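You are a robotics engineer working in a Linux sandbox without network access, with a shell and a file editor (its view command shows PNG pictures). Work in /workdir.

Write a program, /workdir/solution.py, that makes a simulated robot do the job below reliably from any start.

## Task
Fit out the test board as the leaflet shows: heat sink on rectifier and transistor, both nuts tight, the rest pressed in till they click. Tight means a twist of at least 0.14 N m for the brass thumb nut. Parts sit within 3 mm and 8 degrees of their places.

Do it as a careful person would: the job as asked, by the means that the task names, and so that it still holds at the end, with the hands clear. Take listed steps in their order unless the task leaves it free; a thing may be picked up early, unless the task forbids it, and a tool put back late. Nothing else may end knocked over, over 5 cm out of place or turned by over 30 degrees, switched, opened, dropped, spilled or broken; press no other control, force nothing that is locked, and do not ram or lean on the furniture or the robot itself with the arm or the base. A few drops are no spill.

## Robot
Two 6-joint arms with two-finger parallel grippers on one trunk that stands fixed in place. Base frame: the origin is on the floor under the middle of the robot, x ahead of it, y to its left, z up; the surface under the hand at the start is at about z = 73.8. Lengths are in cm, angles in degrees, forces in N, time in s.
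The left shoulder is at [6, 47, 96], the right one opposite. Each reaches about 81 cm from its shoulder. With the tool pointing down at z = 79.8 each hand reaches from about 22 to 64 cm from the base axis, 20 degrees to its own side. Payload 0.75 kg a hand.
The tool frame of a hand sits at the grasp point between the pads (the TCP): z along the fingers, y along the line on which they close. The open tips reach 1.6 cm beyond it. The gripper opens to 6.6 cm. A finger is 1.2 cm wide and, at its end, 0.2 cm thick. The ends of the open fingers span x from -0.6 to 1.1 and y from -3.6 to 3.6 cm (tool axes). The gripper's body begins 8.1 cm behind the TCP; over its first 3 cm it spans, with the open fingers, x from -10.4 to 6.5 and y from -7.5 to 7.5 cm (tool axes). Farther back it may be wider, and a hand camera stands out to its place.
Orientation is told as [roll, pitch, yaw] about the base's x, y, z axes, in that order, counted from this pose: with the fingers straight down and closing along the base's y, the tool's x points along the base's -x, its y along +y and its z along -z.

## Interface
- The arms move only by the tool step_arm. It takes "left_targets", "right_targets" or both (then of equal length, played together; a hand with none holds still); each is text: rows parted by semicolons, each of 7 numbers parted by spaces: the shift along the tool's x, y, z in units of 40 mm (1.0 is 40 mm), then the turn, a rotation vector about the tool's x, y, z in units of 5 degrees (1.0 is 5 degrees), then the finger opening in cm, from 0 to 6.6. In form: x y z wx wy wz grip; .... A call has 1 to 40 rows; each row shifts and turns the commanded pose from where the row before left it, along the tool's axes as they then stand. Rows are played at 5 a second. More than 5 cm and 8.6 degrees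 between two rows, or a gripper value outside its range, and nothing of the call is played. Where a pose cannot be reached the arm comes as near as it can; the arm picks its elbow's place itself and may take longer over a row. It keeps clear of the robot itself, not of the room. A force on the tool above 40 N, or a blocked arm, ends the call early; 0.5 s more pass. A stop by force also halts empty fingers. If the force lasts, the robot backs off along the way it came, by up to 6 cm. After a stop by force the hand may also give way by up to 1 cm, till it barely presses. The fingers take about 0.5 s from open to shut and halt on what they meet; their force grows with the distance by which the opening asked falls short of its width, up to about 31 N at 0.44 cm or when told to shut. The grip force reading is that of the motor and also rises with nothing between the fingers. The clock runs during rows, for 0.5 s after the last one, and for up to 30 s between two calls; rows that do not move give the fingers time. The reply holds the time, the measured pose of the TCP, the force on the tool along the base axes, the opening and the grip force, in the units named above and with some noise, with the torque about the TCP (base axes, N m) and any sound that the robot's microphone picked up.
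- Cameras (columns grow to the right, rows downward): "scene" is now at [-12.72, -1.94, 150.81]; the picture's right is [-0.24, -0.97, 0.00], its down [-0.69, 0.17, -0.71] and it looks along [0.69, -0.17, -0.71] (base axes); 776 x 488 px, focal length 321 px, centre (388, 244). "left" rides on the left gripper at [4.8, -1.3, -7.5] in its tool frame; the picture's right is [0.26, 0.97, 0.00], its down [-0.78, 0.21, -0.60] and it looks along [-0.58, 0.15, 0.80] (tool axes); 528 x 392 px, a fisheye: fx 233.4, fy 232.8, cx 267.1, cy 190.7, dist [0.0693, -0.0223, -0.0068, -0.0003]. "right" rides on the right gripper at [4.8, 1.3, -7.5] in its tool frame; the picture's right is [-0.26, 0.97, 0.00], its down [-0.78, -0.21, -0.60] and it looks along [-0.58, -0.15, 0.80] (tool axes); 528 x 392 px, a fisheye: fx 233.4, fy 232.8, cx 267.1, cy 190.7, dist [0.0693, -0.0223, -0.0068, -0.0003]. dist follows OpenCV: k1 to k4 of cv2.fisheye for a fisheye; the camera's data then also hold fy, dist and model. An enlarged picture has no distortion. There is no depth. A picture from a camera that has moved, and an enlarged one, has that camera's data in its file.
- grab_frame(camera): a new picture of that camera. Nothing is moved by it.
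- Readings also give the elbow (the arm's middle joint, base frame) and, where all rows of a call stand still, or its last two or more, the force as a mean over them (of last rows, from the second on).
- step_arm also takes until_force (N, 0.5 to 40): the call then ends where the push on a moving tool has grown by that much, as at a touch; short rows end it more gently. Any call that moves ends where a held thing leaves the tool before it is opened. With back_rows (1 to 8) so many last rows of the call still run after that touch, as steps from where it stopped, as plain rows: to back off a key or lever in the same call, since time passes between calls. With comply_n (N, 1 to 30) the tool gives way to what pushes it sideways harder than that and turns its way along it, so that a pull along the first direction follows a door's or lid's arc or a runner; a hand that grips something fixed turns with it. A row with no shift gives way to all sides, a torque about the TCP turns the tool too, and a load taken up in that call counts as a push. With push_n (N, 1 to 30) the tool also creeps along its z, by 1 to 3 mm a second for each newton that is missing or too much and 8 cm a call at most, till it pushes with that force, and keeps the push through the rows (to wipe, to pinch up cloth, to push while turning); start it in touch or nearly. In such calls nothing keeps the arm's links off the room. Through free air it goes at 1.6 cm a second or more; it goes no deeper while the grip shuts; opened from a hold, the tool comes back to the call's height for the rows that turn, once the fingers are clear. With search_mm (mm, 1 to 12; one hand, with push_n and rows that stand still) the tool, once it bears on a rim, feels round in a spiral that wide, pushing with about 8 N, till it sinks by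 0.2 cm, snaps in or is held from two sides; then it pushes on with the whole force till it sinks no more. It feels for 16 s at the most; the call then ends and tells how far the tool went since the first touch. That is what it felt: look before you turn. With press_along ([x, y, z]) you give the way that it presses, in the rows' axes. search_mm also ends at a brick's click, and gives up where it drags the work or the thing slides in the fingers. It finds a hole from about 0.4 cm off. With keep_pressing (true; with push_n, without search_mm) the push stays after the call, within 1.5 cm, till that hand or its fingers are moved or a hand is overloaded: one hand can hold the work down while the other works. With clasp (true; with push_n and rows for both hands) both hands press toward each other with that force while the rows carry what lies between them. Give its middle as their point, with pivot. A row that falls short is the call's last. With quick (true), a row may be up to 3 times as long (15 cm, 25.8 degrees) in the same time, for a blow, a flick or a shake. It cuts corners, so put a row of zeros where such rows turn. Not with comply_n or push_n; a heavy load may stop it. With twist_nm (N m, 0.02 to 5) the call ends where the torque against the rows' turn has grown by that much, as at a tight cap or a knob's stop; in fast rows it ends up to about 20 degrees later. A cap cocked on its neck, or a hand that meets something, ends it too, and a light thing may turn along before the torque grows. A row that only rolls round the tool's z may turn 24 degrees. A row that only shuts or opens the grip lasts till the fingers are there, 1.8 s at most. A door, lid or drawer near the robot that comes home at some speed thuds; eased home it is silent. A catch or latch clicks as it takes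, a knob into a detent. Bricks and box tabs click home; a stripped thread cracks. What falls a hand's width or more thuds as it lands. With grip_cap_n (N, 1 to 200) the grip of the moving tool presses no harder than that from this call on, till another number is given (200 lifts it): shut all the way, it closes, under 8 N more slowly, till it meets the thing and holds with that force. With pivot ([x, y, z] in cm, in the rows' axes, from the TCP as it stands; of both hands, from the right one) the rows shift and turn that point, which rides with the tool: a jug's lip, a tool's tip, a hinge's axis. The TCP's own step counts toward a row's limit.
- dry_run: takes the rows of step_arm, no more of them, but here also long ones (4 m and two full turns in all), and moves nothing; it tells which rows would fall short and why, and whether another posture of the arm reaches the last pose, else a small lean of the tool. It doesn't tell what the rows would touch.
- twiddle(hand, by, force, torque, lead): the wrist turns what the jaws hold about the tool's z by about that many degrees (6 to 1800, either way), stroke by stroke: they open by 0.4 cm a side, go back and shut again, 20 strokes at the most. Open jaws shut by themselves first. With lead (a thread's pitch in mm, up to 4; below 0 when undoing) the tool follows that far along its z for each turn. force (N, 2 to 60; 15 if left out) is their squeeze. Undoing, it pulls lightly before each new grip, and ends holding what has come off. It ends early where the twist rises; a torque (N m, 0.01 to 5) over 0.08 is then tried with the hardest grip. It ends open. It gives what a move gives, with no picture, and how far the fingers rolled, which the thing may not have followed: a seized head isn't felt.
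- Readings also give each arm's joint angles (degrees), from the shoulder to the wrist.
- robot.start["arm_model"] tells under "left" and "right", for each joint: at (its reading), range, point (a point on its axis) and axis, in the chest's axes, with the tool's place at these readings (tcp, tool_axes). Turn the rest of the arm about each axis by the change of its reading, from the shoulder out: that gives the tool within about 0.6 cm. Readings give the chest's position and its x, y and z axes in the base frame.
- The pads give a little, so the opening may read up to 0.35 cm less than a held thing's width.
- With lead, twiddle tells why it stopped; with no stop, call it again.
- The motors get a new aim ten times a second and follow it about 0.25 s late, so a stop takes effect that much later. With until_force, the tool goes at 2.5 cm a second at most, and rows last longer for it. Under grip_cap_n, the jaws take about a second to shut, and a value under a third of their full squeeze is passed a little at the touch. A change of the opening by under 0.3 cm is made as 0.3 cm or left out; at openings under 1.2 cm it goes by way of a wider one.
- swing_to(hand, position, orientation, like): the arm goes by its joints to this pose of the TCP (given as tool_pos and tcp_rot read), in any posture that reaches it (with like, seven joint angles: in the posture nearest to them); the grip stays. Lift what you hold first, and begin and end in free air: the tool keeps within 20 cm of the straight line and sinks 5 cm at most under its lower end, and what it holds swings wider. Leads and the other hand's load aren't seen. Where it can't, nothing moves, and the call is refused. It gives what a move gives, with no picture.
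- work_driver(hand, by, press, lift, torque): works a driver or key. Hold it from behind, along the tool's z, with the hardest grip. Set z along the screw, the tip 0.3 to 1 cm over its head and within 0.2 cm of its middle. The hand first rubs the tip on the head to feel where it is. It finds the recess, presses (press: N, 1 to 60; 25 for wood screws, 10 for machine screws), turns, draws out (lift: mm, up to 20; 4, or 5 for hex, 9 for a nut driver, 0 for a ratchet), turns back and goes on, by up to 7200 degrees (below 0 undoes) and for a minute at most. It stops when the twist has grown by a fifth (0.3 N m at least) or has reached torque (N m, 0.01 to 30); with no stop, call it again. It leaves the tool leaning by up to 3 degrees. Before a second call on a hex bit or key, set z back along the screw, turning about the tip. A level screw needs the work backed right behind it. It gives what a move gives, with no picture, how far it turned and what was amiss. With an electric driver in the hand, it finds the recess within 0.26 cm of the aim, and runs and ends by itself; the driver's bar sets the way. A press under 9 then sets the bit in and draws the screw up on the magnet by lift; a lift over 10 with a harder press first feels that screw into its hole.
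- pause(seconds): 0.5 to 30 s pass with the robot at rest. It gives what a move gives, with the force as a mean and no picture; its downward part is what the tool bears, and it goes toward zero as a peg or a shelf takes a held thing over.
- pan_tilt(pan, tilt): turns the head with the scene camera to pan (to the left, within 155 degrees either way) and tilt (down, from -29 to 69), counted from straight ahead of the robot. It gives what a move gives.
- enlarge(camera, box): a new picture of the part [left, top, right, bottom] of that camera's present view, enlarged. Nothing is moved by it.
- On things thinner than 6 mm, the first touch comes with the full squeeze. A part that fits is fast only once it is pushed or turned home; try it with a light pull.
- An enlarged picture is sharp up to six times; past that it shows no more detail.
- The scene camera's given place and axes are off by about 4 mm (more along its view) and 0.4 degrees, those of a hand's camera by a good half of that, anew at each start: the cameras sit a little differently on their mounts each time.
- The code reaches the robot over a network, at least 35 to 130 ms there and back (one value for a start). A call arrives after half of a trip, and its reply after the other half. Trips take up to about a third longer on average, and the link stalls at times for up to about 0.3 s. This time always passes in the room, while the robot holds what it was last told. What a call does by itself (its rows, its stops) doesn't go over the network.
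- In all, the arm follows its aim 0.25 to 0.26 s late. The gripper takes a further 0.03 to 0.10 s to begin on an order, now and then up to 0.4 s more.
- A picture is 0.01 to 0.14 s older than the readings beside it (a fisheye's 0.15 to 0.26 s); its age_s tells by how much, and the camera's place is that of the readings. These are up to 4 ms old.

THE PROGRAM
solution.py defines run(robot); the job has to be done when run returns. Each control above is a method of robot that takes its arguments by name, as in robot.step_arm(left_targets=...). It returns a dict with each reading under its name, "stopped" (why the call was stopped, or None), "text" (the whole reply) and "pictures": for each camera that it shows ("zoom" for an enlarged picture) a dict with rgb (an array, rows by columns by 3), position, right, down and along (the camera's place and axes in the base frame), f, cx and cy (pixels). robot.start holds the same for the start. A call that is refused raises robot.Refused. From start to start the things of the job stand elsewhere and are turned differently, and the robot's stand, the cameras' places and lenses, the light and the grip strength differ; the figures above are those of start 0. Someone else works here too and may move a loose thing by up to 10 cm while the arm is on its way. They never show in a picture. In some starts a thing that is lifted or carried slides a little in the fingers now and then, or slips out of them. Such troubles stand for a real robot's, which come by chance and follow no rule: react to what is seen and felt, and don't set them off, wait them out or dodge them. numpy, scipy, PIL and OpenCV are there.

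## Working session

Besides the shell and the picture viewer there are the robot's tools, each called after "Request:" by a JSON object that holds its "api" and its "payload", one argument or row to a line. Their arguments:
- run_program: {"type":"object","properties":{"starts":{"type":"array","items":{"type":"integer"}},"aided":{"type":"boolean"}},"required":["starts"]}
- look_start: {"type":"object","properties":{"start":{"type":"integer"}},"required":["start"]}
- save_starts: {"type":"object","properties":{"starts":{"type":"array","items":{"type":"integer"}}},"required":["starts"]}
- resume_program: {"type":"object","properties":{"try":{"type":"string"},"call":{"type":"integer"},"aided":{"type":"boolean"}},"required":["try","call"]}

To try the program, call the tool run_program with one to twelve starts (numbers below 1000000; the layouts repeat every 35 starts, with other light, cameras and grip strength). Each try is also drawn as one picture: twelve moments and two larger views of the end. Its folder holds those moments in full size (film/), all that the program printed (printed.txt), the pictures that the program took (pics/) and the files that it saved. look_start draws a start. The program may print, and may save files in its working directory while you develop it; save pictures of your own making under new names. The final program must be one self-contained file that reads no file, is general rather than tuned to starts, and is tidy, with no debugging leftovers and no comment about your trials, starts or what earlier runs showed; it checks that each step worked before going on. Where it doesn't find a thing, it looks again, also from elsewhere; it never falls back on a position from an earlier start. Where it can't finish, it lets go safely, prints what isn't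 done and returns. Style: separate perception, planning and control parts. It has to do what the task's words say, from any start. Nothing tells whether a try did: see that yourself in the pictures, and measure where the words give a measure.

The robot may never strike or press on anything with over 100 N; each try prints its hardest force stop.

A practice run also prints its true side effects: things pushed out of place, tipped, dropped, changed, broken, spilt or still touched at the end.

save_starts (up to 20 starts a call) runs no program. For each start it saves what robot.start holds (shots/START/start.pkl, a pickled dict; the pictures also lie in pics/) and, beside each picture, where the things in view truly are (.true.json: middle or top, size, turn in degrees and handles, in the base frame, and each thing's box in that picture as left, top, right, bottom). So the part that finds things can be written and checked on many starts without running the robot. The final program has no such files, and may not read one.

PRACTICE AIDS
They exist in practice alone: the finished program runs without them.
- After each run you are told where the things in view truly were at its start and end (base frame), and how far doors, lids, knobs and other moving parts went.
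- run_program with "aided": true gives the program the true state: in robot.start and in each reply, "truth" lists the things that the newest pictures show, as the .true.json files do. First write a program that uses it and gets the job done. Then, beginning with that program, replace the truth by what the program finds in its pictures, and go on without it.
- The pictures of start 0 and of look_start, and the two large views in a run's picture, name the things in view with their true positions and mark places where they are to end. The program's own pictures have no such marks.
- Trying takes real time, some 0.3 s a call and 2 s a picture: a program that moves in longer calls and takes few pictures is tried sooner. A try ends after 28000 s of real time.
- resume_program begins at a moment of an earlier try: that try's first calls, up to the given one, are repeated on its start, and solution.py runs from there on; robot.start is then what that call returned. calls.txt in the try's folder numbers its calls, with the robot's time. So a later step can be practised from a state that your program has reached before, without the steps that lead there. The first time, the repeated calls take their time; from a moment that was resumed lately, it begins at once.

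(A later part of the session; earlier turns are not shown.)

```bash
cd /workdir && cat src/h_plan.py; cat dev/harness.py dev/x1.py
```

```text
# =============================================================================================
# Planning: free space, grasps and regrasps
# =============================================================================================

def skin(solids, spacing):
    """Points spread over the faces of solids."""
    points = []
    for solid in solids:
        for a, b, c in solid.corners[solid.hull.simplices]:
            count = math.ceil(max(norm(b - a), norm(c - a), norm(c - b)) / spacing * 2)
            points += [a + (b - a) * i / count + (c - a) * j / count
                       for i in range(count + 1) for j in range(count + 1 - i)]
    points = np.array(points)
    _, first = np.unique(np.floor(points / spacing), axis=0, return_index=True)
    return np.vstack([points[first]] + [solid.corners for solid in solids])


BLADE_POINTS = skin(FINGERS[1][:1], 0.3)
BLADE_POINTS = BLADE_POINTS[BLADE_POINTS[:, 2] > -2.5]
FINGER_POINTS = np.vstack([BLADE_POINTS, skin(FINGERS[1], 1.0)])
PALM_POINTS = skin(PALM + [LENS], 1.5)
KEEL = np.vstack([solid.corners for solid in PALM + [LENS]])


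def finger_points(opening, points=FINGER_POINTS):
    points = points + (0.0, opening / 2, 0.0)
    return np.vstack([points, points * (1, -1, 1)])


class Terrain:
    """The height of everything on the table, seen from above."""

    CELL, LOW, HIGH = 0.1, np.array([0.0, -80.0]), np.array([90.0, 70.0])

    def __init__(self, board, parts, floor=TABLE_HEIGHT):
        self.heights = np.full(np.round((self.HIGH - self.LOW) / self.CELL).astype(int), floor, np.float32)
        self.floor, self.widened = floor, {}
        bodies = [apply(board, body.corners) for body in BOARD_BODIES]
        bodies += [apply(part.pose, solid.corners) for part in parts for solid in part.kind.solids]
        for corners in sorted(bodies, key=lambda corners: corners[:, 2].max()):
            outline = cv2.convexHull(np.int32((corners[:, 1::-1] - self.LOW[::-1]) / self.CELL * 16))
            cv2.fillConvexPoly(self.heights, outline, max(float(corners[:, 2].max()), floor), cv2.LINE_8, 4)
        self.heights[:round(DECK_FRONT / self.CELL)] = DECK_HEIGHT
        ys = self.LOW[1] + self.CELL * np.arange(self.heights.shape[1])
        self.heights[:round(PEDESTAL_FRONT / self.CELL), np.abs(ys) > PEDESTAL_SIDE] = PEDESTAL_HEIGHT
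        behind = self.heights[round((board[0, 3] + CLUTTER_BEHIND) / self.CELL):]
        behind[:] = np.minimum(BOARD_HEIGHT + CLUTTER_SLOPE * self.CELL * np.arange(len(behind)), CLUTTER_HEIGHT)[:, None]

    def over(self, points, margin):
        """How far points lie above everything within a margin around them, less that margin."""
        if margin not in self.widened:
            cells = 2 * round(margin / self.CELL) + 1
            form = cv2.MORPH_ELLIPSE if margin < 1 else cv2.MORPH_RECT
            self.widened[margin] = cv2.dilate(self.heights, cv2.getStructuringElement(form, (cells, cells)))
        cells = np.rint((points[..., :2] - self.LOW) / self.CELL).astype(int)
        cells = np.clip(cells, 0, np.array(self.heights.shape) - 1)
        return points[..., 2] - self.widened[margin][cells[..., 0], cells[..., 1]] - margin

    def crowding(self, tools, opening):
        """A cost for how near the gripper comes to things at each tool pose; infinite if it touches."""
        fingers, palm = apply_each(tools, finger_points(opening)), apply_each(tools, PALM_POINTS)
        cost = np.zeros(len(tools))
        for points, margin, price in ((fingers, 0.0, np.inf), (fingers, 0.1, 0.8), (fingers, 0.2, 0.25),
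                                      (fingers, 0.4, 0.1), (palm, 0.3, np.inf), (palm, 0.8, 0.4)):
            cost[self.over(points, margin).min(1) < 0] += price
        return cost


class Grasps:
    """All ways to hold a kind of part: the tool's poses in the part's frame, widths and costs."""

    def __init__(self, kind):
        found = []
        for at, x, y, cost in kind.grips:
            across, width = unit((x, y, 0.0)), 2 * math.hypot(x, y)
            blades = finger_points(width + 0.1, BLADE_POINTS)
            for angle, side in itertools.product(range(-180, 180, 5), (1, -1) if kind.folds == 1 else (1,)):
                along = from_rotvec(across * angle) @ -UP
                rot = np.column_stack([np.cross(side * across, along), side * across, along])
                tool = pose(rot, at + (0.08 + 0.22 * (1 - along[2] ** 2) ** 2) * along - rot @ TIP)
                if all(solid.depth(apply(tool, blades)).min() > 0 for solid in kind.solids):
                    found.append((tool, width, cost))
        self.tools, self.widths, self.costs = (np.array(column) for column in zip(*found))


class Transfer:
    """One carry: which hand takes a part how, and the pose at which it sets it down, finally or not."""

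    def __init__(self, hand, grasp, width, start, end, final):
        self.hand, self.grasp, self.width, self.start, self.end, self.final = hand, grasp, width, start, end, final


class Ratchet:
    """The tool's poses, a step of angle apart and clockwise, for one stroke on a nut that is right down."""

    OPENING = 3.2

    def __init__(self, hand, tools, step):
        self.hand, self.tools, self.step = hand, tools, step
        self.stroke = step * (len(tools) - 1)

    def poses(self, angle, height):
        """Poses for a stroke of about so many degrees that begins at a height."""
        count = min(len(self.tools), 1 + max(1, round(angle / self.step)))
        first = (len(self.tools) - count) // 2
        return np.array([shifted(T, UP * max(0.0, height - PITCH * i * self.step / 360))
                         for i, T in enumerate(self.tools[first:first + count])])

    def between(self, one, other):
        """The poses from the one turned most like one pose back to that most like another."""
        start, end = (np.abs(self.tools[:, :3, :3] - T[:3, :3]).sum((1, 2)).argmin() for T in (one, other))
        return self.tools[np.linspace(start, end, 1 + abs(end - start)).round().astype(int)]


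def paced(path):
    """Every so many postures of a fine path, so that no joint has to hurry from one to the next."""
    effort = np.r_[0.0, np.cumsum((np.abs(np.diff(path, axis=0)) / (4, 3, 3, 7, 7, 8)).max(1))]
    marks = np.linspace(0, effort[-1], 1 + max(1, math.ceil(effort[-1])))[1:]
    return np.column_stack([np.interp(marks, effort, angles) for angles in path.T])


class Station:
    """A pose of a part, with the cost of each hand taking or leaving it there by each grasp.

    The costs leave out the things around till crowding has been added.
    """

    def __init__(self, planner, kind, T, terrain, spare, pressing=False):
        self.grasps, self.terrain, self.spare = planner.grasps(kind), terrain, spare
        self.poses = T @ kind.alike
        self.tools = self.poses[:, None] @ self.grasps.tools
        above = (self.tools[..., 2, :3] @ KEEL.T).min(-1) + self.tools[..., 2, 3] > terrain.floor + 0.3
        self.all_costs = np.full((2, *above.shape), np.inf)
        self.all_costs[:, above] = [planner.strain(hand, self.tools[above], pressing) for hand in HANDS]
        self.costs, self.complete = self.all_costs.min(1), False

    def add_crowding(self):
        for width in np.unique(self.grasps.widths):
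            chosen = (self.all_costs < self.costs[:, None] + 1.5).any(0) & (self.grasps.widths == width)
            opening = min(width + self.spare, FULL_OPENING)
            self.all_costs[:, chosen] += self.terrain.crowding(self.tools[chosen], opening)
            self.all_costs[:, ~chosen & (self.grasps.widths == width)] = np.inf
        self.costs, self.complete = self.all_costs.min(1), True

    def pose(self, hand, grasp):
        return self.poses[self.all_costs[hand, :, grasp].argmin()]


class Planner:
    """Plans views, the order of work, and the cheapest series of carries, by way of the table if need be."""

    ROOM_TO_PICK, ROOM_TO_FREE = 0.9, 0.5
    CARRY_COST = 1.5
    VIEWED = np.array([-2.5, 0.0, 7.5])

    def __init__(self, rig):
        self.rig = rig
        self.known_grasps = {}

    def grasps(self, kind):
        if kind not in self.known_grasps:
            self.known_grasps[kind] = Grasps(kind)
        return self.known_grasps[kind]

    def strain(self, hand, tools, pressing=False):
        """A cost for leaning far, nearing the joints' limits and, to press, seeing badly; infinite if out of reach."""
        chain = self.rig.chains[hand]
        room = chain.room(chain.posture(tools))
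        lean = np.degrees(np.arccos(np.clip(-tools[..., 2, 2], -1, 1)))
        cost = (lean / 70) ** 2 + np.maximum(0, 1 - room / (12 if pressing else 7)) ** 2 * 2
        if pressing:
            cost += 0.5 * (1 + tools[..., 2, :3] @ unit(TIP - np.array(CAMERA_PLACES[hand]) * (1, 0, 1))) ** 2
        cost += 2 * np.maximum(0, 0.5 - room)
        return np.where((room > -1.5) & (lean < 64), cost, np.inf)

    def board_views(self, hand):
        """Postures from which a hand's camera sees the board in many different ways."""
        chain, middle = self.rig.chains[hand], self.rig.board[:3, 3]
        heading = math.degrees(math.atan2(*(middle - chain.shoulder)[1::-1]))
        for distance, lean, aside, roll in ((26, 45, 0, 0), (42, 58, 0, 0), (19, 25, 0, 0), (22, 40, 35, -40),
                                            (22, 40, -35, 40), (20, 50, 0, 80), (24, 30, 0, 165), (20, 50, 0, -80)):
            sight = turn("z", heading + aside) @ turn("y", -lean)
            rot = sight @ TOOL_DOWN @ turn("z", roll) @ turn("y", 30)
            q = chain.solve(pose(rot, middle + distance * sight[:, 2] - rot @ CAMERA_PLACES[hand]), 3.0)
            if q is not None:
                yield q

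    def viewpoint(self, part, terrain, arms, shunned=()):
        """The hand and posture for a close look at a part, at one of its ends if its top isn't known."""
        rots = np.array([turn("z", heading) @ turn("y", -lean) @ TOOL_DOWN @ turn("z", roll)
                         for lean in (0, 20, 40) for heading in range(0, 360, 30 if lean else 360)
                         for roll in range(0, 360, 30)])
        tools = np.array([pose(rot, part.centre - rot @ self.VIEWED * stretch) for rot in rots
                          for stretch in (1.0, 1.0 + part.kind.span / 8)])
        clear = terrain.over(apply_each(tools, np.vstack([finger_points(FULL_OPENING), PALM_POINTS])), 1.2).min(1) > 0
        best = []
        for hand, arm in arms.items():
            eyes = apply_each(tools, np.array([CAMERA_PLACES[hand]]))[:, 0] - part.centre
            rays, q = unit(eyes), arm.chain.posture(tools)
            hidden = terrain.over(part.centre + rays[:, None] * np.arange(0.5, 9, 0.5)[:, None], 0.2).min(1) < 0
            cost = self.strain(hand, tools) + 3 * hidden + 4 * (rays[:, 2] - 0.85) ** 2 + np.abs(q - arm.q).max(1) / 300
            cost += np.abs(np.linalg.norm(eyes, axis=1) - 14 - 0.6 * part.kind.span) / 15
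            cost += 4 * np.maximum(0, 0.65 - np.abs(rays @ part.pose[:3, 2])) * (part.sureness < 1)
            for eye in shunned:
                cost += 2 * np.maximum(0, rays @ unit(eye - part.centre) - 0.5)
            cost = np.where(clear & np.isfinite(cost), cost, np.inf)
            best.append((cost.min(), hand, q[cost.argmin()]))
        cost, hand, q = min(best, key=lambda entry: entry[0])
        if not np.isfinite(cost):
            raise Mishap(f"no hand can look at the {part.kind.name}")
        return hand, q

    def staging_poses(self, kind, terrain):
        """Poses at which a part might be set down for another grasp, at the roomiest spots near the board."""
        board = self.rig.board[:3, 3]
        taken = (terrain.heights > terrain.floor + 0.4).astype(np.uint8)
        free = cv2.distanceTransform(1 - taken, cv2.DIST_L2, 5) * terrain.CELL
        spots = []
        for y_from, y_to in ((-26, -10), (-10, 0), (0, 10), (10, 22)):
            xs, ys = np.meshgrid(board[0] + np.arange(-17.0, -2, 0.5), board[1] + np.arange(y_from, y_to, 0.5))
            cells = np.rint((np.stack([xs, ys]) - terrain.LOW[:, None, None]) / terrain.CELL).astype(int)
            merit = np.minimum(free[cells[0], cells[1]], kind.span / 2 + 3.0) - 0.02 * np.abs(ys)
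            best = np.unravel_index(merit.argmax(), merit.shape)
            if free[tuple(cells[:, best[0], best[1]])] > min(kind.span / 2 + 0.6, 3.0):
                spots.append((xs[best], ys[best], TABLE_HEIGHT))
        rests = [rest for rest in RESTS[kind] if rest[2, 2] > 0.9 or rest is RESTS[kind][0]]
        rests = [pose(turn("z", yaw)) @ rest for rest in rests
                 for yaw in range(0, 360 if rest[2, 2] < 0.9 else 360 // len(kind.alike), 15)]
        body = skin(kind.solids, 0.4)
        poses = [shifted(rest, spot) for spot in spots for rest in rests]
        return [T for T in poses if terrain.over(apply(T, body), 0.4).min() > -0.5]

    def first_transfer(self, part, goal, others):
        """The first carry on the best way of a part to a goal pose."""
        kind, grasps = part.kind, self.grasps(part.kind)
        floor = float(np.clip(part.corners[:, 2].min() - 0.05, TABLE_HEIGHT - 0.3, TABLE_HEIGHT))
        terrain = Terrain(self.rig.board, others)
        here = Station(self, kind, part.pose, Terrain(self.rig.board, others, floor), self.ROOM_TO_PICK)
        ends = [Station(self, kind, goal, terrain, self.ROOM_TO_FREE, True)]
        here.add_crowding()
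        ends[0].add_crowding()
        carry = grasps.costs + self.CARRY_COST
        if (here.costs + ends[0].costs + carry).min() > 2 * self.CARRY_COST + 0.3:
            ends += [Station(self, kind, T, terrain, self.ROOM_TO_PICK) for T in self.staging_poses(kind, terrain)]
        while True:
            costs = np.array([end.costs for end in ends])
            onward, after = np.r_[0.0, np.full(len(ends) - 1, np.inf)], np.zeros(len(ends), int)
            for _ in range(3):
                options = costs + onward[:, None, None]
                through = (costs + carry + options.min(0)).reshape(len(ends), -1)
                onward[1:], after[1:] = through.min(1)[1:], options.argmin(0).ravel()[through.argmin(1)][1:]
            total = here.costs + carry + costs + onward[:, None, None]
            end, hand, grasp = np.unravel_index(total.argmin(), total.shape)
            if not np.isfinite(total.min()):
                raise Mishap(f"no way is found to take the {kind.name} to its place")
            unsure = [ends[i] for i in {end, after[end], after[after[end]]} if not ends[i].complete]
            if not unsure:
                note("plan", kind.name, HANDS[hand], "final" if end == 0 else "stage", "cost %.1f w %.1f" % (total.min(), grasps.widths[grasp]), "lean", *[round(angle_between((T @ grasps.tools[grasp])[:3, 2], -UP)) for T in (here.pose(hand, grasp), ends[end].pose(hand, grasp))], "room", *[round(float(self.rig.chains[HANDS[hand]].room(self.rig.chains[HANDS[hand]].posture(T @ grasps.tools[grasp])))) for T in (here.pose(hand, grasp), ends[end].pose(hand, grasp))])  #DEV
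                return Transfer(HANDS[hand], grasps.tools[grasp], grasps.widths[grasp], here.pose(hand, grasp),
                                ends[end].pose(hand, grasp), end == 0)
            for station in unsure:
                station.add_crowding()

    def cost_to_leave(self, hold, poses, terrain):
        """The cost of leaving a part, as it is held, at each of some poses."""
        tools = poses @ inverse(hold.grip)
        cost = self.strain(hold.arm.hand, tools)
        reached = np.isfinite(cost)
        cost[reached] += terrain.crowding(tools[reached], min(hold.width + self.ROOM_TO_FREE, FULL_OPENING))
        return cost

    def pusher(self, part, terrain, shift):
        """The hand and the tool's pose for shut fingertips on a part's top, shifted along it."""
        top = apply(part.pose, (shift, 0.0, part.kind.size[2]))
        rots = [turn("z", heading) @ turn("y", -lean) @ TOOL_DOWN @ turn("z", roll) for roll in (0, 180)
                for lean in range(0, 61, 10) for heading in range(0, 360, 10)]
        tools = np.array([pose(rot, top - rot @ (TIP + np.sign(-rot[2, 0].round(2)) * np.array([TIP_HALF_WIDTH, 0, 0])))
                          for rot in rots])
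        crowding = terrain.crowding(pose(None, UP * 0.45) @ tools, 0.0)
        costs = np.array([self.strain(hand, tools, True) + crowding for hand in HANDS])
        if not np.isfinite(costs.min()):
            raise Mishap(f"no hand reaches the top of the {part.kind.name}")
        hand, best = np.unravel_index(costs.argmin(), costs.shape)
        return HANDS[hand], tools[best]

    def ratchet(self, foot, terrain):
        """The widest stroke with which a hand can turn a nut that stands at a point."""
        pinch, step = foot + UP * KINDS["nut"].grips[0][0][2], 360 / FLUTES / 8
        best = None
        for hand, lean in itertools.product(HANDS, range(0, 61, 3)):
            chain = self.rig.chains[hand]
            outward = math.degrees(math.atan2(*(foot - chain.shoulder)[1::-1]))
            rots = [turn("z", outward + heading) @ turn("y", -lean) @ TOOL_DOWN for heading in np.arange(170, -171, -step)]
            tools = np.array([pose(rot, pinch + 0.15 * rot[:, 2] - rot @ TIP) for rot in rots])
            q = chain.posture(tools)
            pace = np.abs(np.gradient(q, axis=0)).max(1) / step
            good = (chain.room(q) > 1.0) & (pace < 6)
            good[good] = terrain.crowding(tools[good], Ratchet.OPENING) < 0.5
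            for usable, run in itertools.groupby(range(len(tools)), lambda i: good[i]):
                run = list(run)
                merit = min(step * (len(run) - 1), 240.0) - 0.2 * lean - 3 * pace[run].max()
                if usable and len(run) > 4 and (best is None or merit > best[0]):
                    best = merit, Ratchet(hand, tools[run], step)
        if best is None:
            raise Mishap("no hand can turn the nut")
        note("ratchet", best[1].hand, best[1].stroke, "lean", round(angle_between(best[1].tools[0][:3, 2], -UP)))  #DEV
        return best[1]

    def next_place(self, places, parts):
        """Of the places of one step, the one that would get hardest to fill once the others are."""
        def cost(place, filled):
            terrain = Terrain(self.rig.board, parts + [Part(other.kind, self.rig.board @ other.pose) for other in filled])
            station = Station(self, place.kind, self.rig.board @ place.pose, terrain, self.ROOM_TO_FREE, True)
            station.add_crowding()
            return min((station.costs + station.grasps.costs).min(), 20.0)

        def regret(place):
            return round(cost(place, [other for other in places if other is not place]) - cost(place, []), 1)

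        return max(places, key=regret) if len(places) > 1 else places[0]


def route(chain, q, goal, terrain, points, margin=1.2):
    """Postures from q to a goal posture: straight up, over all that is in the way, and straight down.

    points, in the tool frame, are kept clear of the terrain.
    """
    ends = [chain.forward(q), chain.forward(goal)]
    count = 3 + int(max(np.abs(goal - q).max() / 6, norm(ends[1][:3, 3] - ends[0][:3, 3]) / 2.5))
    shares = (1 - np.cos(np.linspace(0, np.pi, count))) / 2
    tools = np.array([chain.forward(q + share * (goal - q)) for share in shares])
    lifts = np.maximum(0, -terrain.over(apply_each(tools, points), margin).min(1))
    lifts = np.max([np.pad(lifts, 2, "edge")[i:i + count] for i in range(5)], 0)
    lifts = np.max(lifts - 0.8 * np.abs(np.subtract.outer(range(count), range(count))), 1)
    rising, sinking = (np.linspace(0, lift, 1 + math.ceil(lift / 0.9))[:-1] for lift in lifts[[0, -1]])
    path = chain.posture(np.array([shifted(ends[0], UP * lift) for lift in rising[1:]]
                                  + [shifted(T, UP * lift) for T, lift in zip(tools, lifts)]
                                  + [shifted(ends[1], UP * lift) for lift in sinking[::-1]]))
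    if not np.isfinite(path).all():
        raise Mishap("the arm can't rise over what is in its way")
    return path


class Hunch:
    """Weighted guesses of how far a held part truly is from where it is thought to be, narrowed by touch."""

    PLAY = 0.11

    def __init__(self, covariance):
        random = np.random.default_rng(0)
        self.errors = random.multivariate_normal(np.zeros(2), covariance[:2, :2] + np.eye(2) * 0.07 ** 2, 2000)
        self.errors[::5] *= 2.2
        self.weights = np.ones(len(self.errors))

    def add_miss(self, at):
        """The part came to rest on the rim, thought to be this far from the middle of the opening."""
        self.weights *= 1 - 0.85 * ramp(np.abs(at[:2] + self.errors).max(1), self.PLAY + 0.05, self.PLAY - 0.03)

    def best_aim(self):
        """The sideways offset at which the part is likeliest to go in."""
        aims = grid(0.6, 0.04)
        across = np.linalg.norm(aims[:, None, :2] + self.errors, axis=2)
        return aims[(np.exp(-0.5 * (across / self.PLAY) ** 2) @ self.weights).argmax()]


# ---- development harness
import pickle,os,sys,time,io
np.set_printoptions(suppress=True,linewidth=200,precision=2,floatmode='fixed')
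NAMES={'bridge rectifier':'rectifier','power transistor':'transistor','long heat sink':'heat sink','choke coil':'choke','black box capacitor':'black capacitor','grey box capacitor':'grey capacitor','small transformer':'transformer','yellow box capacitor':'yellow capacitor','plug-in relay':'relay','blue can capacitor':'blue can','purple can capacitor':'purple can','fuse carrier':'fuse carrier','control card':'control card','round buzzer':'buzzer','brass thumb nut':'nut'}
class G: tap=None; job=None; log=None; loud=False; shows=0; stop=None; cpu=time.process_time()
class Tap:
    def __init__(s,robot): s._r=robot; s.start=robot.start; s.Refused=robot.Refused; s.n=0; s.now=robot.start.get('truth') or []; s.clock=0; s.last=robot.start
    def __getattr__(s,name):
        if name.startswith('__'): raise AttributeError(name)
        def call(**kw):
            r=getattr(s._r,name)(**kw); s.n+=1; s.now=r.get('truth') or []
            if 'left_tool_pos' in r:
                s.last=r; s.clock=r['clock']
                ex=[l for l in r['text'].split('\n') if l and not l.startswith(('left_','right_','clock','chest','head','left joints','right joints'))]
                if ex or r['stopped']: note('  <%s>'%name,r['stopped'] or '',' '.join(ex)[:400])
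            return r
        return call
def overlay(view,kind,T):
    im=np.clip(view.image,0,255).astype(np.uint8).copy()
    i,p,a,o=kind.shape.seen_from(apply(inverse(T),view.eye)); w=apply(T,p); w=w[view.shows(w)] if len(w) else w
    for u,v in view.project(w): cv2.circle(im,(int(u*16),int(v*16)),14,(255,0,255),-1,cv2.LINE_AA,4)
    return im
def note(*a,quiet=0,show=None):
    if G.log is None: G.log=open('log.txt','a')
    n=G.tap.n if G.tap else 0
    line='%d '%n+' '.join(str(x) for x in a if x is not None)
    if show:
        os.makedirs('ov',exist_ok=True); G.shows+=1
        cv2.imwrite('ov/%04d_%d.jpg'%(n,G.shows),overlay(*show)[...,::-1])
    G.log.write(line+'\n'); G.log.flush()
    if G.loud and not quiet: print(line)
def truth(part,place=None):
    l=[x for x in G.tap.now if NAMES.get(x['name'])==part.kind.name]
    if not l: return None
    x=min(l,key=lambda x:norm(np.subtract(x['centre'],part.centre))); c=np.array(x['centre'])
    B=G.job.rig.board[:3,3]; B=np.array([round((B[0]-3.3)/5)*5+3.3,round((B[1]-.2)/5)*5+.2,75.56])
    p=min((p for p in PLACES if p.kind is part.kind),key=lambda p:norm(B+[p.at[1],-p.at[0],0]-c))
    return 'true %s yaw %.0f tilt %.0f'%(c-B-[p.at[1],-p.at[0],p.at[2]+part.kind.middle[2]],x['yaw'],x['tilt'])
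class Pk(pickle.Pickler):
    def persistent_id(s,o):
        if isinstance(o,Kind): return ('k',o.name)
        if isinstance(o,Place): return ('p',PLACES.index(o))
        if isinstance(o,Tap): return ('r',0)
        if isinstance(o,type) and globals().get(o.__name__) is o and o.__module__==Job.__module__: return ('c',o.__name__)
    def reducer_override(s,o):
        if type(o).__module__==Job.__module__ and not isinstance(o,type) and hasattr(o,'__dict__') and not callable(o):
            d=dict(o.__dict__)
            if isinstance(o,View): d['image']=np.clip(o.image,0,255).astype(np.float16)
            if isinstance(o,Planner): d['known_grasps']={}
            return (object.__new__,(type(o),),d)
        return NotImplemented
class Un(pickle.Unpickler):
    def persistent_load(s,i): return {'k':lambda:KINDS[i[1]],'p':lambda:PLACES[i[1]],'r':lambda:G.tap,'c':lambda:globals()[i[1]]}[i[0]]()
def checkpoint(job,extra=None):
    Pk(open('cp%d.pkl'%G.tap.n,'wb')).dump((job,G.tap.n,extra)); note('CHECKPOINT clock %.0f cpu %.0f'%(G.tap.clock,time.process_time()-G.cpu),[p.kind.name[:5] for p in job.scene.parts if p.place][-2:])
def load(f):
    job,n,extra=Un(open(f,'rb')).load()
    if G.tap: G.tap.n=n
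    for v in [v for p in job.scene.parts for v in p.views]+list(job.scene.lenses.values()): v.image=v.image.astype(np.float32)
    G.job=job; G.extra=extra; return job
def begin(robot,state=None):
    G.tap=Tap(robot)
    if isinstance(state,(list,tuple)): state=[s for s in state if s.split('/')[0].split('_')[1]==os.getcwd().split('_')[-1]][0]
    G.job=load('/workdir/runs/'+state) if state else Job(G.tap)
    upgrade(G.job)
    if state and 'left_tool_pos' in robot.start and max(np.abs(G.job.arms[h].q-read_joints(robot.start,h)).max() for h in HANDS)>1: print('REPLAY DIFFERS'); raise Enough
    return G.job
def upgrade(job):
    for o,k,v in [(p,'leaning',False) for p in job.scene.parts]+[(a,k,v) for a in job.arms.values() for k,v in (('sounds',[]),('astray',False),('play_of_joints',Arm.PLAY.copy()))]:
        if not hasattr(o,k): setattr(o,k,v)
class Enough(Exception): pass
def on_progress(job):
    checkpoint(job)
    if G.stop and G.stop(job): raise Enough
def on_mishap(job):
    import traceback; e=sys.exc_info()[1]; note('MISHAP',e,[f.name for f in traceback.extract_tb(e.__traceback__)][1:]); checkpoint(job)
    G.mishaps=getattr(G,'mishaps',0)+1
    if G.mishaps>getattr(G,'max_mishaps',99): raise Enough
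def zoom(job,hand,part):
    o='left' if hand=='right' else 'right'
    job.scene.look(o,job.arms[o].tool[:3,3]-UP*30,2); job.scene.look('scene',part.centre,5); job.scene.look(hand,part.centre,4)
_play,_aims=Arm.play,Arm.aims
def _aims2(s,path,loads=None):
    G.path=np.array(path),loads; return _aims(s,path,loads)
def _play2(s,aims,openings=None,**o):
    q0=s.q.copy(); path=getattr(G,'path',None); G.path=None; bias=np.array(s.bias)
    try: _play(s,aims,openings,**o)
    finally:
        with open('arm.pkl','ab') as f: pickle.dump(dict(n=G.tap.n,by=sys._getframe(1).f_code.co_name,hand=s.hand,q0=q0,path=path,cmd=s.nominal.posture(np.array(aims)),q=s.q.copy(),bias=bias,F=s.reply[s.hand+'_ft_force'],M=s.reply[s.hand+'_moment'],w=s.nominal.weight(s.q),tag=getattr(G,'tag',None)),f)
Arm.play,Arm.aims=_play2,_aims2
def armlog(run):
    out=[]
    with open('/workdir/runs/%s/arm.pkl'%run,'rb') as f:
        while f.peek(1): out.append(pickle.load(f))
    return out
def run(robot):
    G.views=[]; G.max_mishaps=5
    try:
        job=begin(robot); job.prepare(); checkpoint(job); job.build()
    except (Enough,Mishap) as e: print('end',e)
    checkpoint(job,G.views)
```

```bash
cd /workdir && cat dev/r5.py dev/lib.py dev/s5.py dev/lg.sh dev/st.sh; time OMP_NUM_THREADS=1 python3 dev/r5.py 0 8 14 2>&1 | tail -70
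```

```text
exec(open('/workdir/dev/lib.py').read())
import sys
os.chdir('/tmp'); out=[]
def note(*a,**k): out.append(' '.join(map(str,a[2:])))
for s in map(int,sys.argv[1:]):
    st=pickle.load(open(f'/workdir/shots/{s}/start.pkl','rb')); rig=Rig(st)
    rig.first_guess=search_board(rig.view(st['pictures']['scene'],'scene'),pose(turn('z',-90),[52,5,BOARD_HEIGHT]),(20,14),range(-9,10,3))
    tr={}
    for c in ('scene','left','right'):
        for x in json.load(open(f'/workdir/shots/{s}/pics/000_{c}.true.json'))['things']: tr[x['name'],tuple(x['centre'])]=x
    parts=[Part(*true_pose(x)) for x in tr.values() if x['name'] in NAMES]
    for p in parts: p.pose=p.kind.levelled(p.pose)
    pl=Planner(rig); print(s,rig.board[:3,3]); todo=list(PLACES)
    while todo:
        t=time.time(); place=pl.next_place([p for p in todo if p.step==todo[0].step],[p for p in parts if p.place]); todo.remove(place); t1=time.time()-t
        c=[p for p in parts if p.kind is place.kind and not p.place]; goal=rig.board@place.pose
        if not c: parts.append(Part(place.kind,goal)); parts[-1].place=place; continue
        p=c[0]; out.clear(); t=time.time()
        for n in range(4):
            try: x=pl.first_transfer(p,goal,[o for o in parts if o is not p])
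            except Mishap: out.append('NONE'); break
            p.pose=x.end
            if x.final: break
        p.pose=goal; p.place=place
        print('  ',place.kind.name[:9].ljust(9),'%.1f+%.1fs'%(t1,time.time()-t),' | '.join(out))
import glob,os,pickle,json,time
for _f in sorted(glob.glob("/workdir/src/*.py"))+["/workdir/dev/harness.py"]:
    exec(compile(open(_f).read(),_f,'exec'))
np.set_printoptions(suppress=True,linewidth=200)
def draw(view,items,sc=2,crop=None):
    im=cv2.resize(np.clip(view.image,0,255).astype(np.uint8),None,fx=sc,fy=sc,interpolation=cv2.INTER_CUBIC)
    for shape,T,col in items:
        i,p,a,o=shape.seen_from(apply(inverse(T),view.eye))
        w=apply(T,p); w=w[view.shows(w)] if len(w) else w
        for u,v in (view.project(w)+0.5)*sc-0.5: cv2.circle(im,(int(u*16),int(v*16)),12,col,-1,cv2.LINE_AA,4)
    return im
def savim(im,f='/workdir/pics/m.png'): cv2.imwrite(f,np.ascontiguousarray(im[...,::-1]))
def tile(ims,cols,size=None):
    if size: ims=[cv2.resize(m,size,interpolation=cv2.INTER_AREA) for m in ims]
    h=max(m.shape[0] for m in ims); w=max(m.shape[1] for m in ims)
    W=np.zeros((h*((len(ims)+cols-1)//cols),w*cols,3),np.uint8)
    for i,m in enumerate(ims): W[(i//cols)*h:(i//cols)*h+m.shape[0],(i%cols)*w:(i%cols)*w+m.shape[1]]=m
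    return W
def Q(r,h): return np.delete(np.array(r[h+'_joint angles'],float),2)
NAMES={'bridge rectifier':'rectifier','power transistor':'transistor','long heat sink':'heat sink','choke coil':'choke','black box capacitor':'black capacitor','grey box capacitor':'grey capacitor','small transformer':'transformer','yellow box capacitor':'yellow capacitor','plug-in relay':'relay','blue can capacitor':'blue can','purple can capacitor':'purple can','fuse carrier':'fuse carrier','control card':'control card','round buzzer':'buzzer','brass thumb nut':'nut'}
def true_pose(x,sign=1):
    k=KINDS[NAMES[x['name']]]; R=turn('z',x['yaw'])@turn('x',sign*x['tilt'])
    return k,pose(R,np.array(x['centre'])-R@k.middle)
def loadrig(s):
    rig=Rig(pickle.load(open(f'/workdir/shots/{s}/start.pkl','rb'))); rig.errors,rig.first_guess=pickle.load(open(f'/workdir/dev/rig{s}.pkl','rb'))
    rig.errors=np.r_[rig.errors,np.zeros(42-len(rig.errors))]; rig.correct_chains()
    return rig
STARTS=[0,1,2,3,7,8,10,11,14,16]
def loadrun(d,cp='cal2'):
    c=pickle.load(open(f'/workdir/runs/{d}/{cp}.pkl','rb')); rig=Rig(c['start']); rig.errors,rig.first_guess,rig.sightings=c['rig']
    rig.errors=np.r_[rig.errors,np.zeros(42-len(rig.errors))]; rig.correct_chains()
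    return rig,c
def mkview(rig,rec):
    tag,h,pic,q,w,now=rec; v=rig.view(pic,h,q)
    if h!='scene':
        T=rig.chains[h].forward(v.reading); v.blockers=[(T@pose(None,[0,k*w/2,0]),FINGERS[k],.12) for k in (1,-1)]
    return v
def loadviews(d): return pickle.load(open(f'/workdir/runs/{d}/views.pkl','rb'))
exec(open('/workdir/dev/lib.py').read())
import sys
def flutes(view,nut):
    k=KINDS['nut']
    fit=fit_shape([view],k.shape,nut,(.15,.15,.05,.5,.5,.1),(.3,.2,.12,.08,.05))
    a=np.arange(0,360,1.0); out=[]
    for r,z in ((1.04,1.2),(1.04,1.0)):
        pts=apply(fit.pose,np.c_[r*np.cos(np.radians(a)),r*np.sin(np.radians(a)),np.full(360,z)])
        ok=view.shows(pts)
        if z<1.15: ok&=(unit(view.eye-pts)*unit((pts-fit.pose[:3,3])*(1,1,0))).sum(1)>.15
        t=np.log(sample(view.image,view.project(pts))+25.)
        from scipy.ndimage import gaussian_filter1d as g
        t=t-g(t,8,axis=0,mode='wrap')
        if z<1.15: t=np.abs(np.gradient(t,axis=0))
        t=t.sum(1); t=t-t[ok].mean() if ok.any() else t
        c=(t*ok*np.exp(16j*np.radians(a))).sum(); out+=[np.degrees(np.angle(c))/16,abs(c)/np.sqrt((t**2*ok).sum()*ok.sum()/2+1e-9),ok.sum()]
    return fit,out
ims=[]
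for run,cp in (('038_start14',545),('038_start0',1079)):
    job=load('/workdir/runs/%s/cp%d.pkl'%(run,cp))
    for i,(v,T,pl,tr,_) in enumerate(G.extra):
        v.image=v.image.astype(np.float32); T=job.rig.board@pl.pose
        fit,o=flutes(v,T); print(v.camera[0],(tr or '')[-16:],'%.2f'%fit.support,'%5.1f %.2f %3d | %5.1f %.2f %3d'%tuple(o))
        if i%14==2: ims.append(draw(v,[(KINDS['nut'].shape,fit.pose,(255,0,255))],1))
savim(tile(ims[:6],3,(400,400)))
# run from to
awk -v a=$2 -v b=${3:-99999} '$1>=a && $1<=b' runs/$1/log.txt | grep -v "seen \|  board \|stroke\|CHECKP" | sed 's/  */ /g; s/\[ /[/g; s/0\.\([0-9][0-9]\)/.\1/g; s/ tilt 0//; s/ sd \[[^]]*\]//' | cut -c1-${4:-140}
grep "stroke\|ratchet\|MISHAP" runs/$1/log.txt | python3 -c "
import sys,re
out=''
for l in sys.stdin:
    m=re.match(r'(\d+) stroke miss \[(.*?)\] end \[(.*?)\] w (\S+) Mz (\S+) h (\S+)(.*)',l)
    if not m: out+='\n'+l.strip()[:80]+'\n'; continue
    if int(m[1])<$2: continue
    y=re.search(r'yaw (\S+)',m[7]); e=m[3].split()
    out+='[%s z%s w%s M%s y%s] '%(m[1],e[2],m[4][1:],m[5],y[1] if y else '')
print(out)"
0 [53.25  5.00 75.56]
   rectifier 0.4+0.3s left final cost 3.3 w 2.8 lean 45 45 room 4 17
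   transisto 0.0+0.1s left final cost 2.8 w 3.6 lean 40 40 room 28 8
   heat sink 0.0+0.1s left final cost 1.9 w 5.0 lean 30 30 room 27 10
   choke     0.6+0.4s right stage cost 4.6 w 3.0 lean 0 1 room 24 26 | right final cost 3.1 w 3.0 lean 46 50 room 28 5
   transform 0.3+0.1s right final cost 2.2 w 2.4 lean 30 30 room 9 8
   grey capa 0.2+0.1s left final cost 2.4 w 3.6 lean 45 45 room 15 10
   black cap 0.2+0.7s right stage cost 3.9 w 3.6 lean 0 0 room 19 22 | left final cost 2.3 w 3.6 lean 45 45 room 19 18
   black cap 0.0+0.1s left final cost 2.3 w 3.6 lean 45 45 room 8 24
   purple ca 0.6+2.5s left stage cost 4.2 w 1.2 lean 0 0 room 25 14 | left final cost 2.5 w 1.2 lean 45 45 room 21 13
   blue can  0.4+0.1s left final cost 2.3 w 1.6 lean 45 45 room 30 18
   blue can  0.3+0.1s right final cost 2.4 w 1.6 lean 40 50 room 18 10
   relay     0.2+0.1s left final cost 2.1 w 2.1 lean 35 35 room 7 23
   yellow ca 0.0+0.1s left final cost 2.5 w 2.6 lean 45 45 room 25 26
   buzzer    0.4+0.2s right final cost 1.7 w 1.5 lean 15 15 room 32 12
   control c 0.2+0.4s right stage cost 5.3 w 4.4 lean 46 60 room 25 9 | left final cost 1.5 w 4.4 lean 5 5 room 17 14
   fuse carr 0.0+0.7s right stage cost 4.2 w 3.0 lean 56 45 room 19 21 | left final cost 1.5 w 3.0 lean 0 0 room 14 22
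8 [57.38 -6.25 75.56]
   rectifier 0.3+0.2s right final cost 5.4 w 3.9 lean 46 50 room 22 3
   transisto 0.0+0.2s right final cost 5.1 w 3.6 lean 50 50 room 21 1
   heat sink 0.0+0.6s right stage cost 5.7 w 5.0 lean 10 10 room 18 26 | right final cost 4.0 w 6.1 lean 45 45 room 16 8
   choke     0.5+0.4s right stage cost 4.1 w 3.0 lean 15 14 room 27 14 | right final cost 2.4 w 3.0 lean 51 45 room 17 16
   transform 0.3+0.1s right final cost 1.6 w 2.4 lean 15 15 room 37 13
   grey capa 0.2+0.1s right final cost 2.3 w 3.6 lean 45 45 room 11 16
   black cap 0.1+0.1s right final cost 2.7 w 3.6 lean 40 50 room 36 7
   black cap 0.0+0.4s left stage cost 6.3 w 3.6 lean 30 30 room 4 10 | left final cost 3.9 w 3.6 lean 35 55 room 16 2
   purple ca 0.6+1.3s left stage cost 4.2 w 1.2 lean 0 0 room 19 7 | right final cost 2.5 w 1.2 lean 45 45 room 10 23
   blue can  0.4+0.3s NONE
   blue can  0.3+0.1s right final cost 2.3 w 1.6 lean 45 45 room 20 17
   relay     0.2+0.1s right final cost 2.2 w 2.1 lean 30 30 room 20 7
   yellow ca 0.0+0.6s left stage cost 4.3 w 2.6 lean 0 0 room 14 8 | left final cost 2.7 w 2.6 lean 45 45 room 22 8
   buzzer    0.5+0.2s right final cost 1.6 w 1.5 lean 0 0 room 13 13
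   control c 0.1+0.3s right stage cost 4.4 w 4.4 lean 42 55 room 27 11 | right final cost 1.6 w 4.4 lean 15 15 room 32 11
   fuse carr 0.0+0.2s right final cost 3.7 w 3.0 lean 40 50 room 5 7
14 [42.75  0.62 75.56]
   rectifier 0.5+0.3s right final cost 3.2 w 2.8 lean 40 40 room 33 7
   transisto 0.0+0.2s left final cost 1.8 w 2.4 lean 20 20 room 26 11
   heat sink 0.0+0.1s left final cost 1.6 w 3.6 lean 10 10 room 11 10
   choke     0.6+0.1s right final cost 2.4 w 3.0 lean 51 45 room 21 24
   transform 0.4+0.1s right final cost 1.5 w 2.4 lean 0 0 room 29 19
   grey capa 0.3+0.1s right final cost 2.3 w 3.6 lean 45 45 room 17 21
   black cap 0.2+0.1s right final cost 2.3 w 3.6 lean 45 45 room 30 12
   black cap 0.0+1.1s left stage cost 3.9 w 3.6 lean 0 0 room 19 23 | left final cost 2.4 w 3.6 lean 35 55 room 7 25
   purple ca 0.8+0.2s left final cost 2.8 w 1.2 lean 55 35 room 16 16
   blue can  0.6+0.2s left final cost 2.6 w 1.6 lean 45 45 room 20 17
   blue can  0.4+0.2s right final cost 3.2 w 1.6 lean 35 55 room 15 17
   relay     0.2+0.1s right final cost 1.6 w 1.7 lean 15 15 room 31 14
   yellow ca 0.0+0.1s left final cost 2.5 w 2.6 lean 45 45 room 16 30
   buzzer    0.5+0.2s right final cost 1.6 w 1.5 lean 0 0 room 29 25
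   control c 0.2+0.3s right stage cost 5.1 w 4.4 lean 42 55 room 21 15 | right final cost 1.5 w 4.4 lean 0 0 room 36 12
   fuse carr 0.0+0.2s right final cost 3.4 w 3.0 lean 45 45 room 10 5
real	0m28.346s
user	0m27.774s
sys	0m0.340s
```

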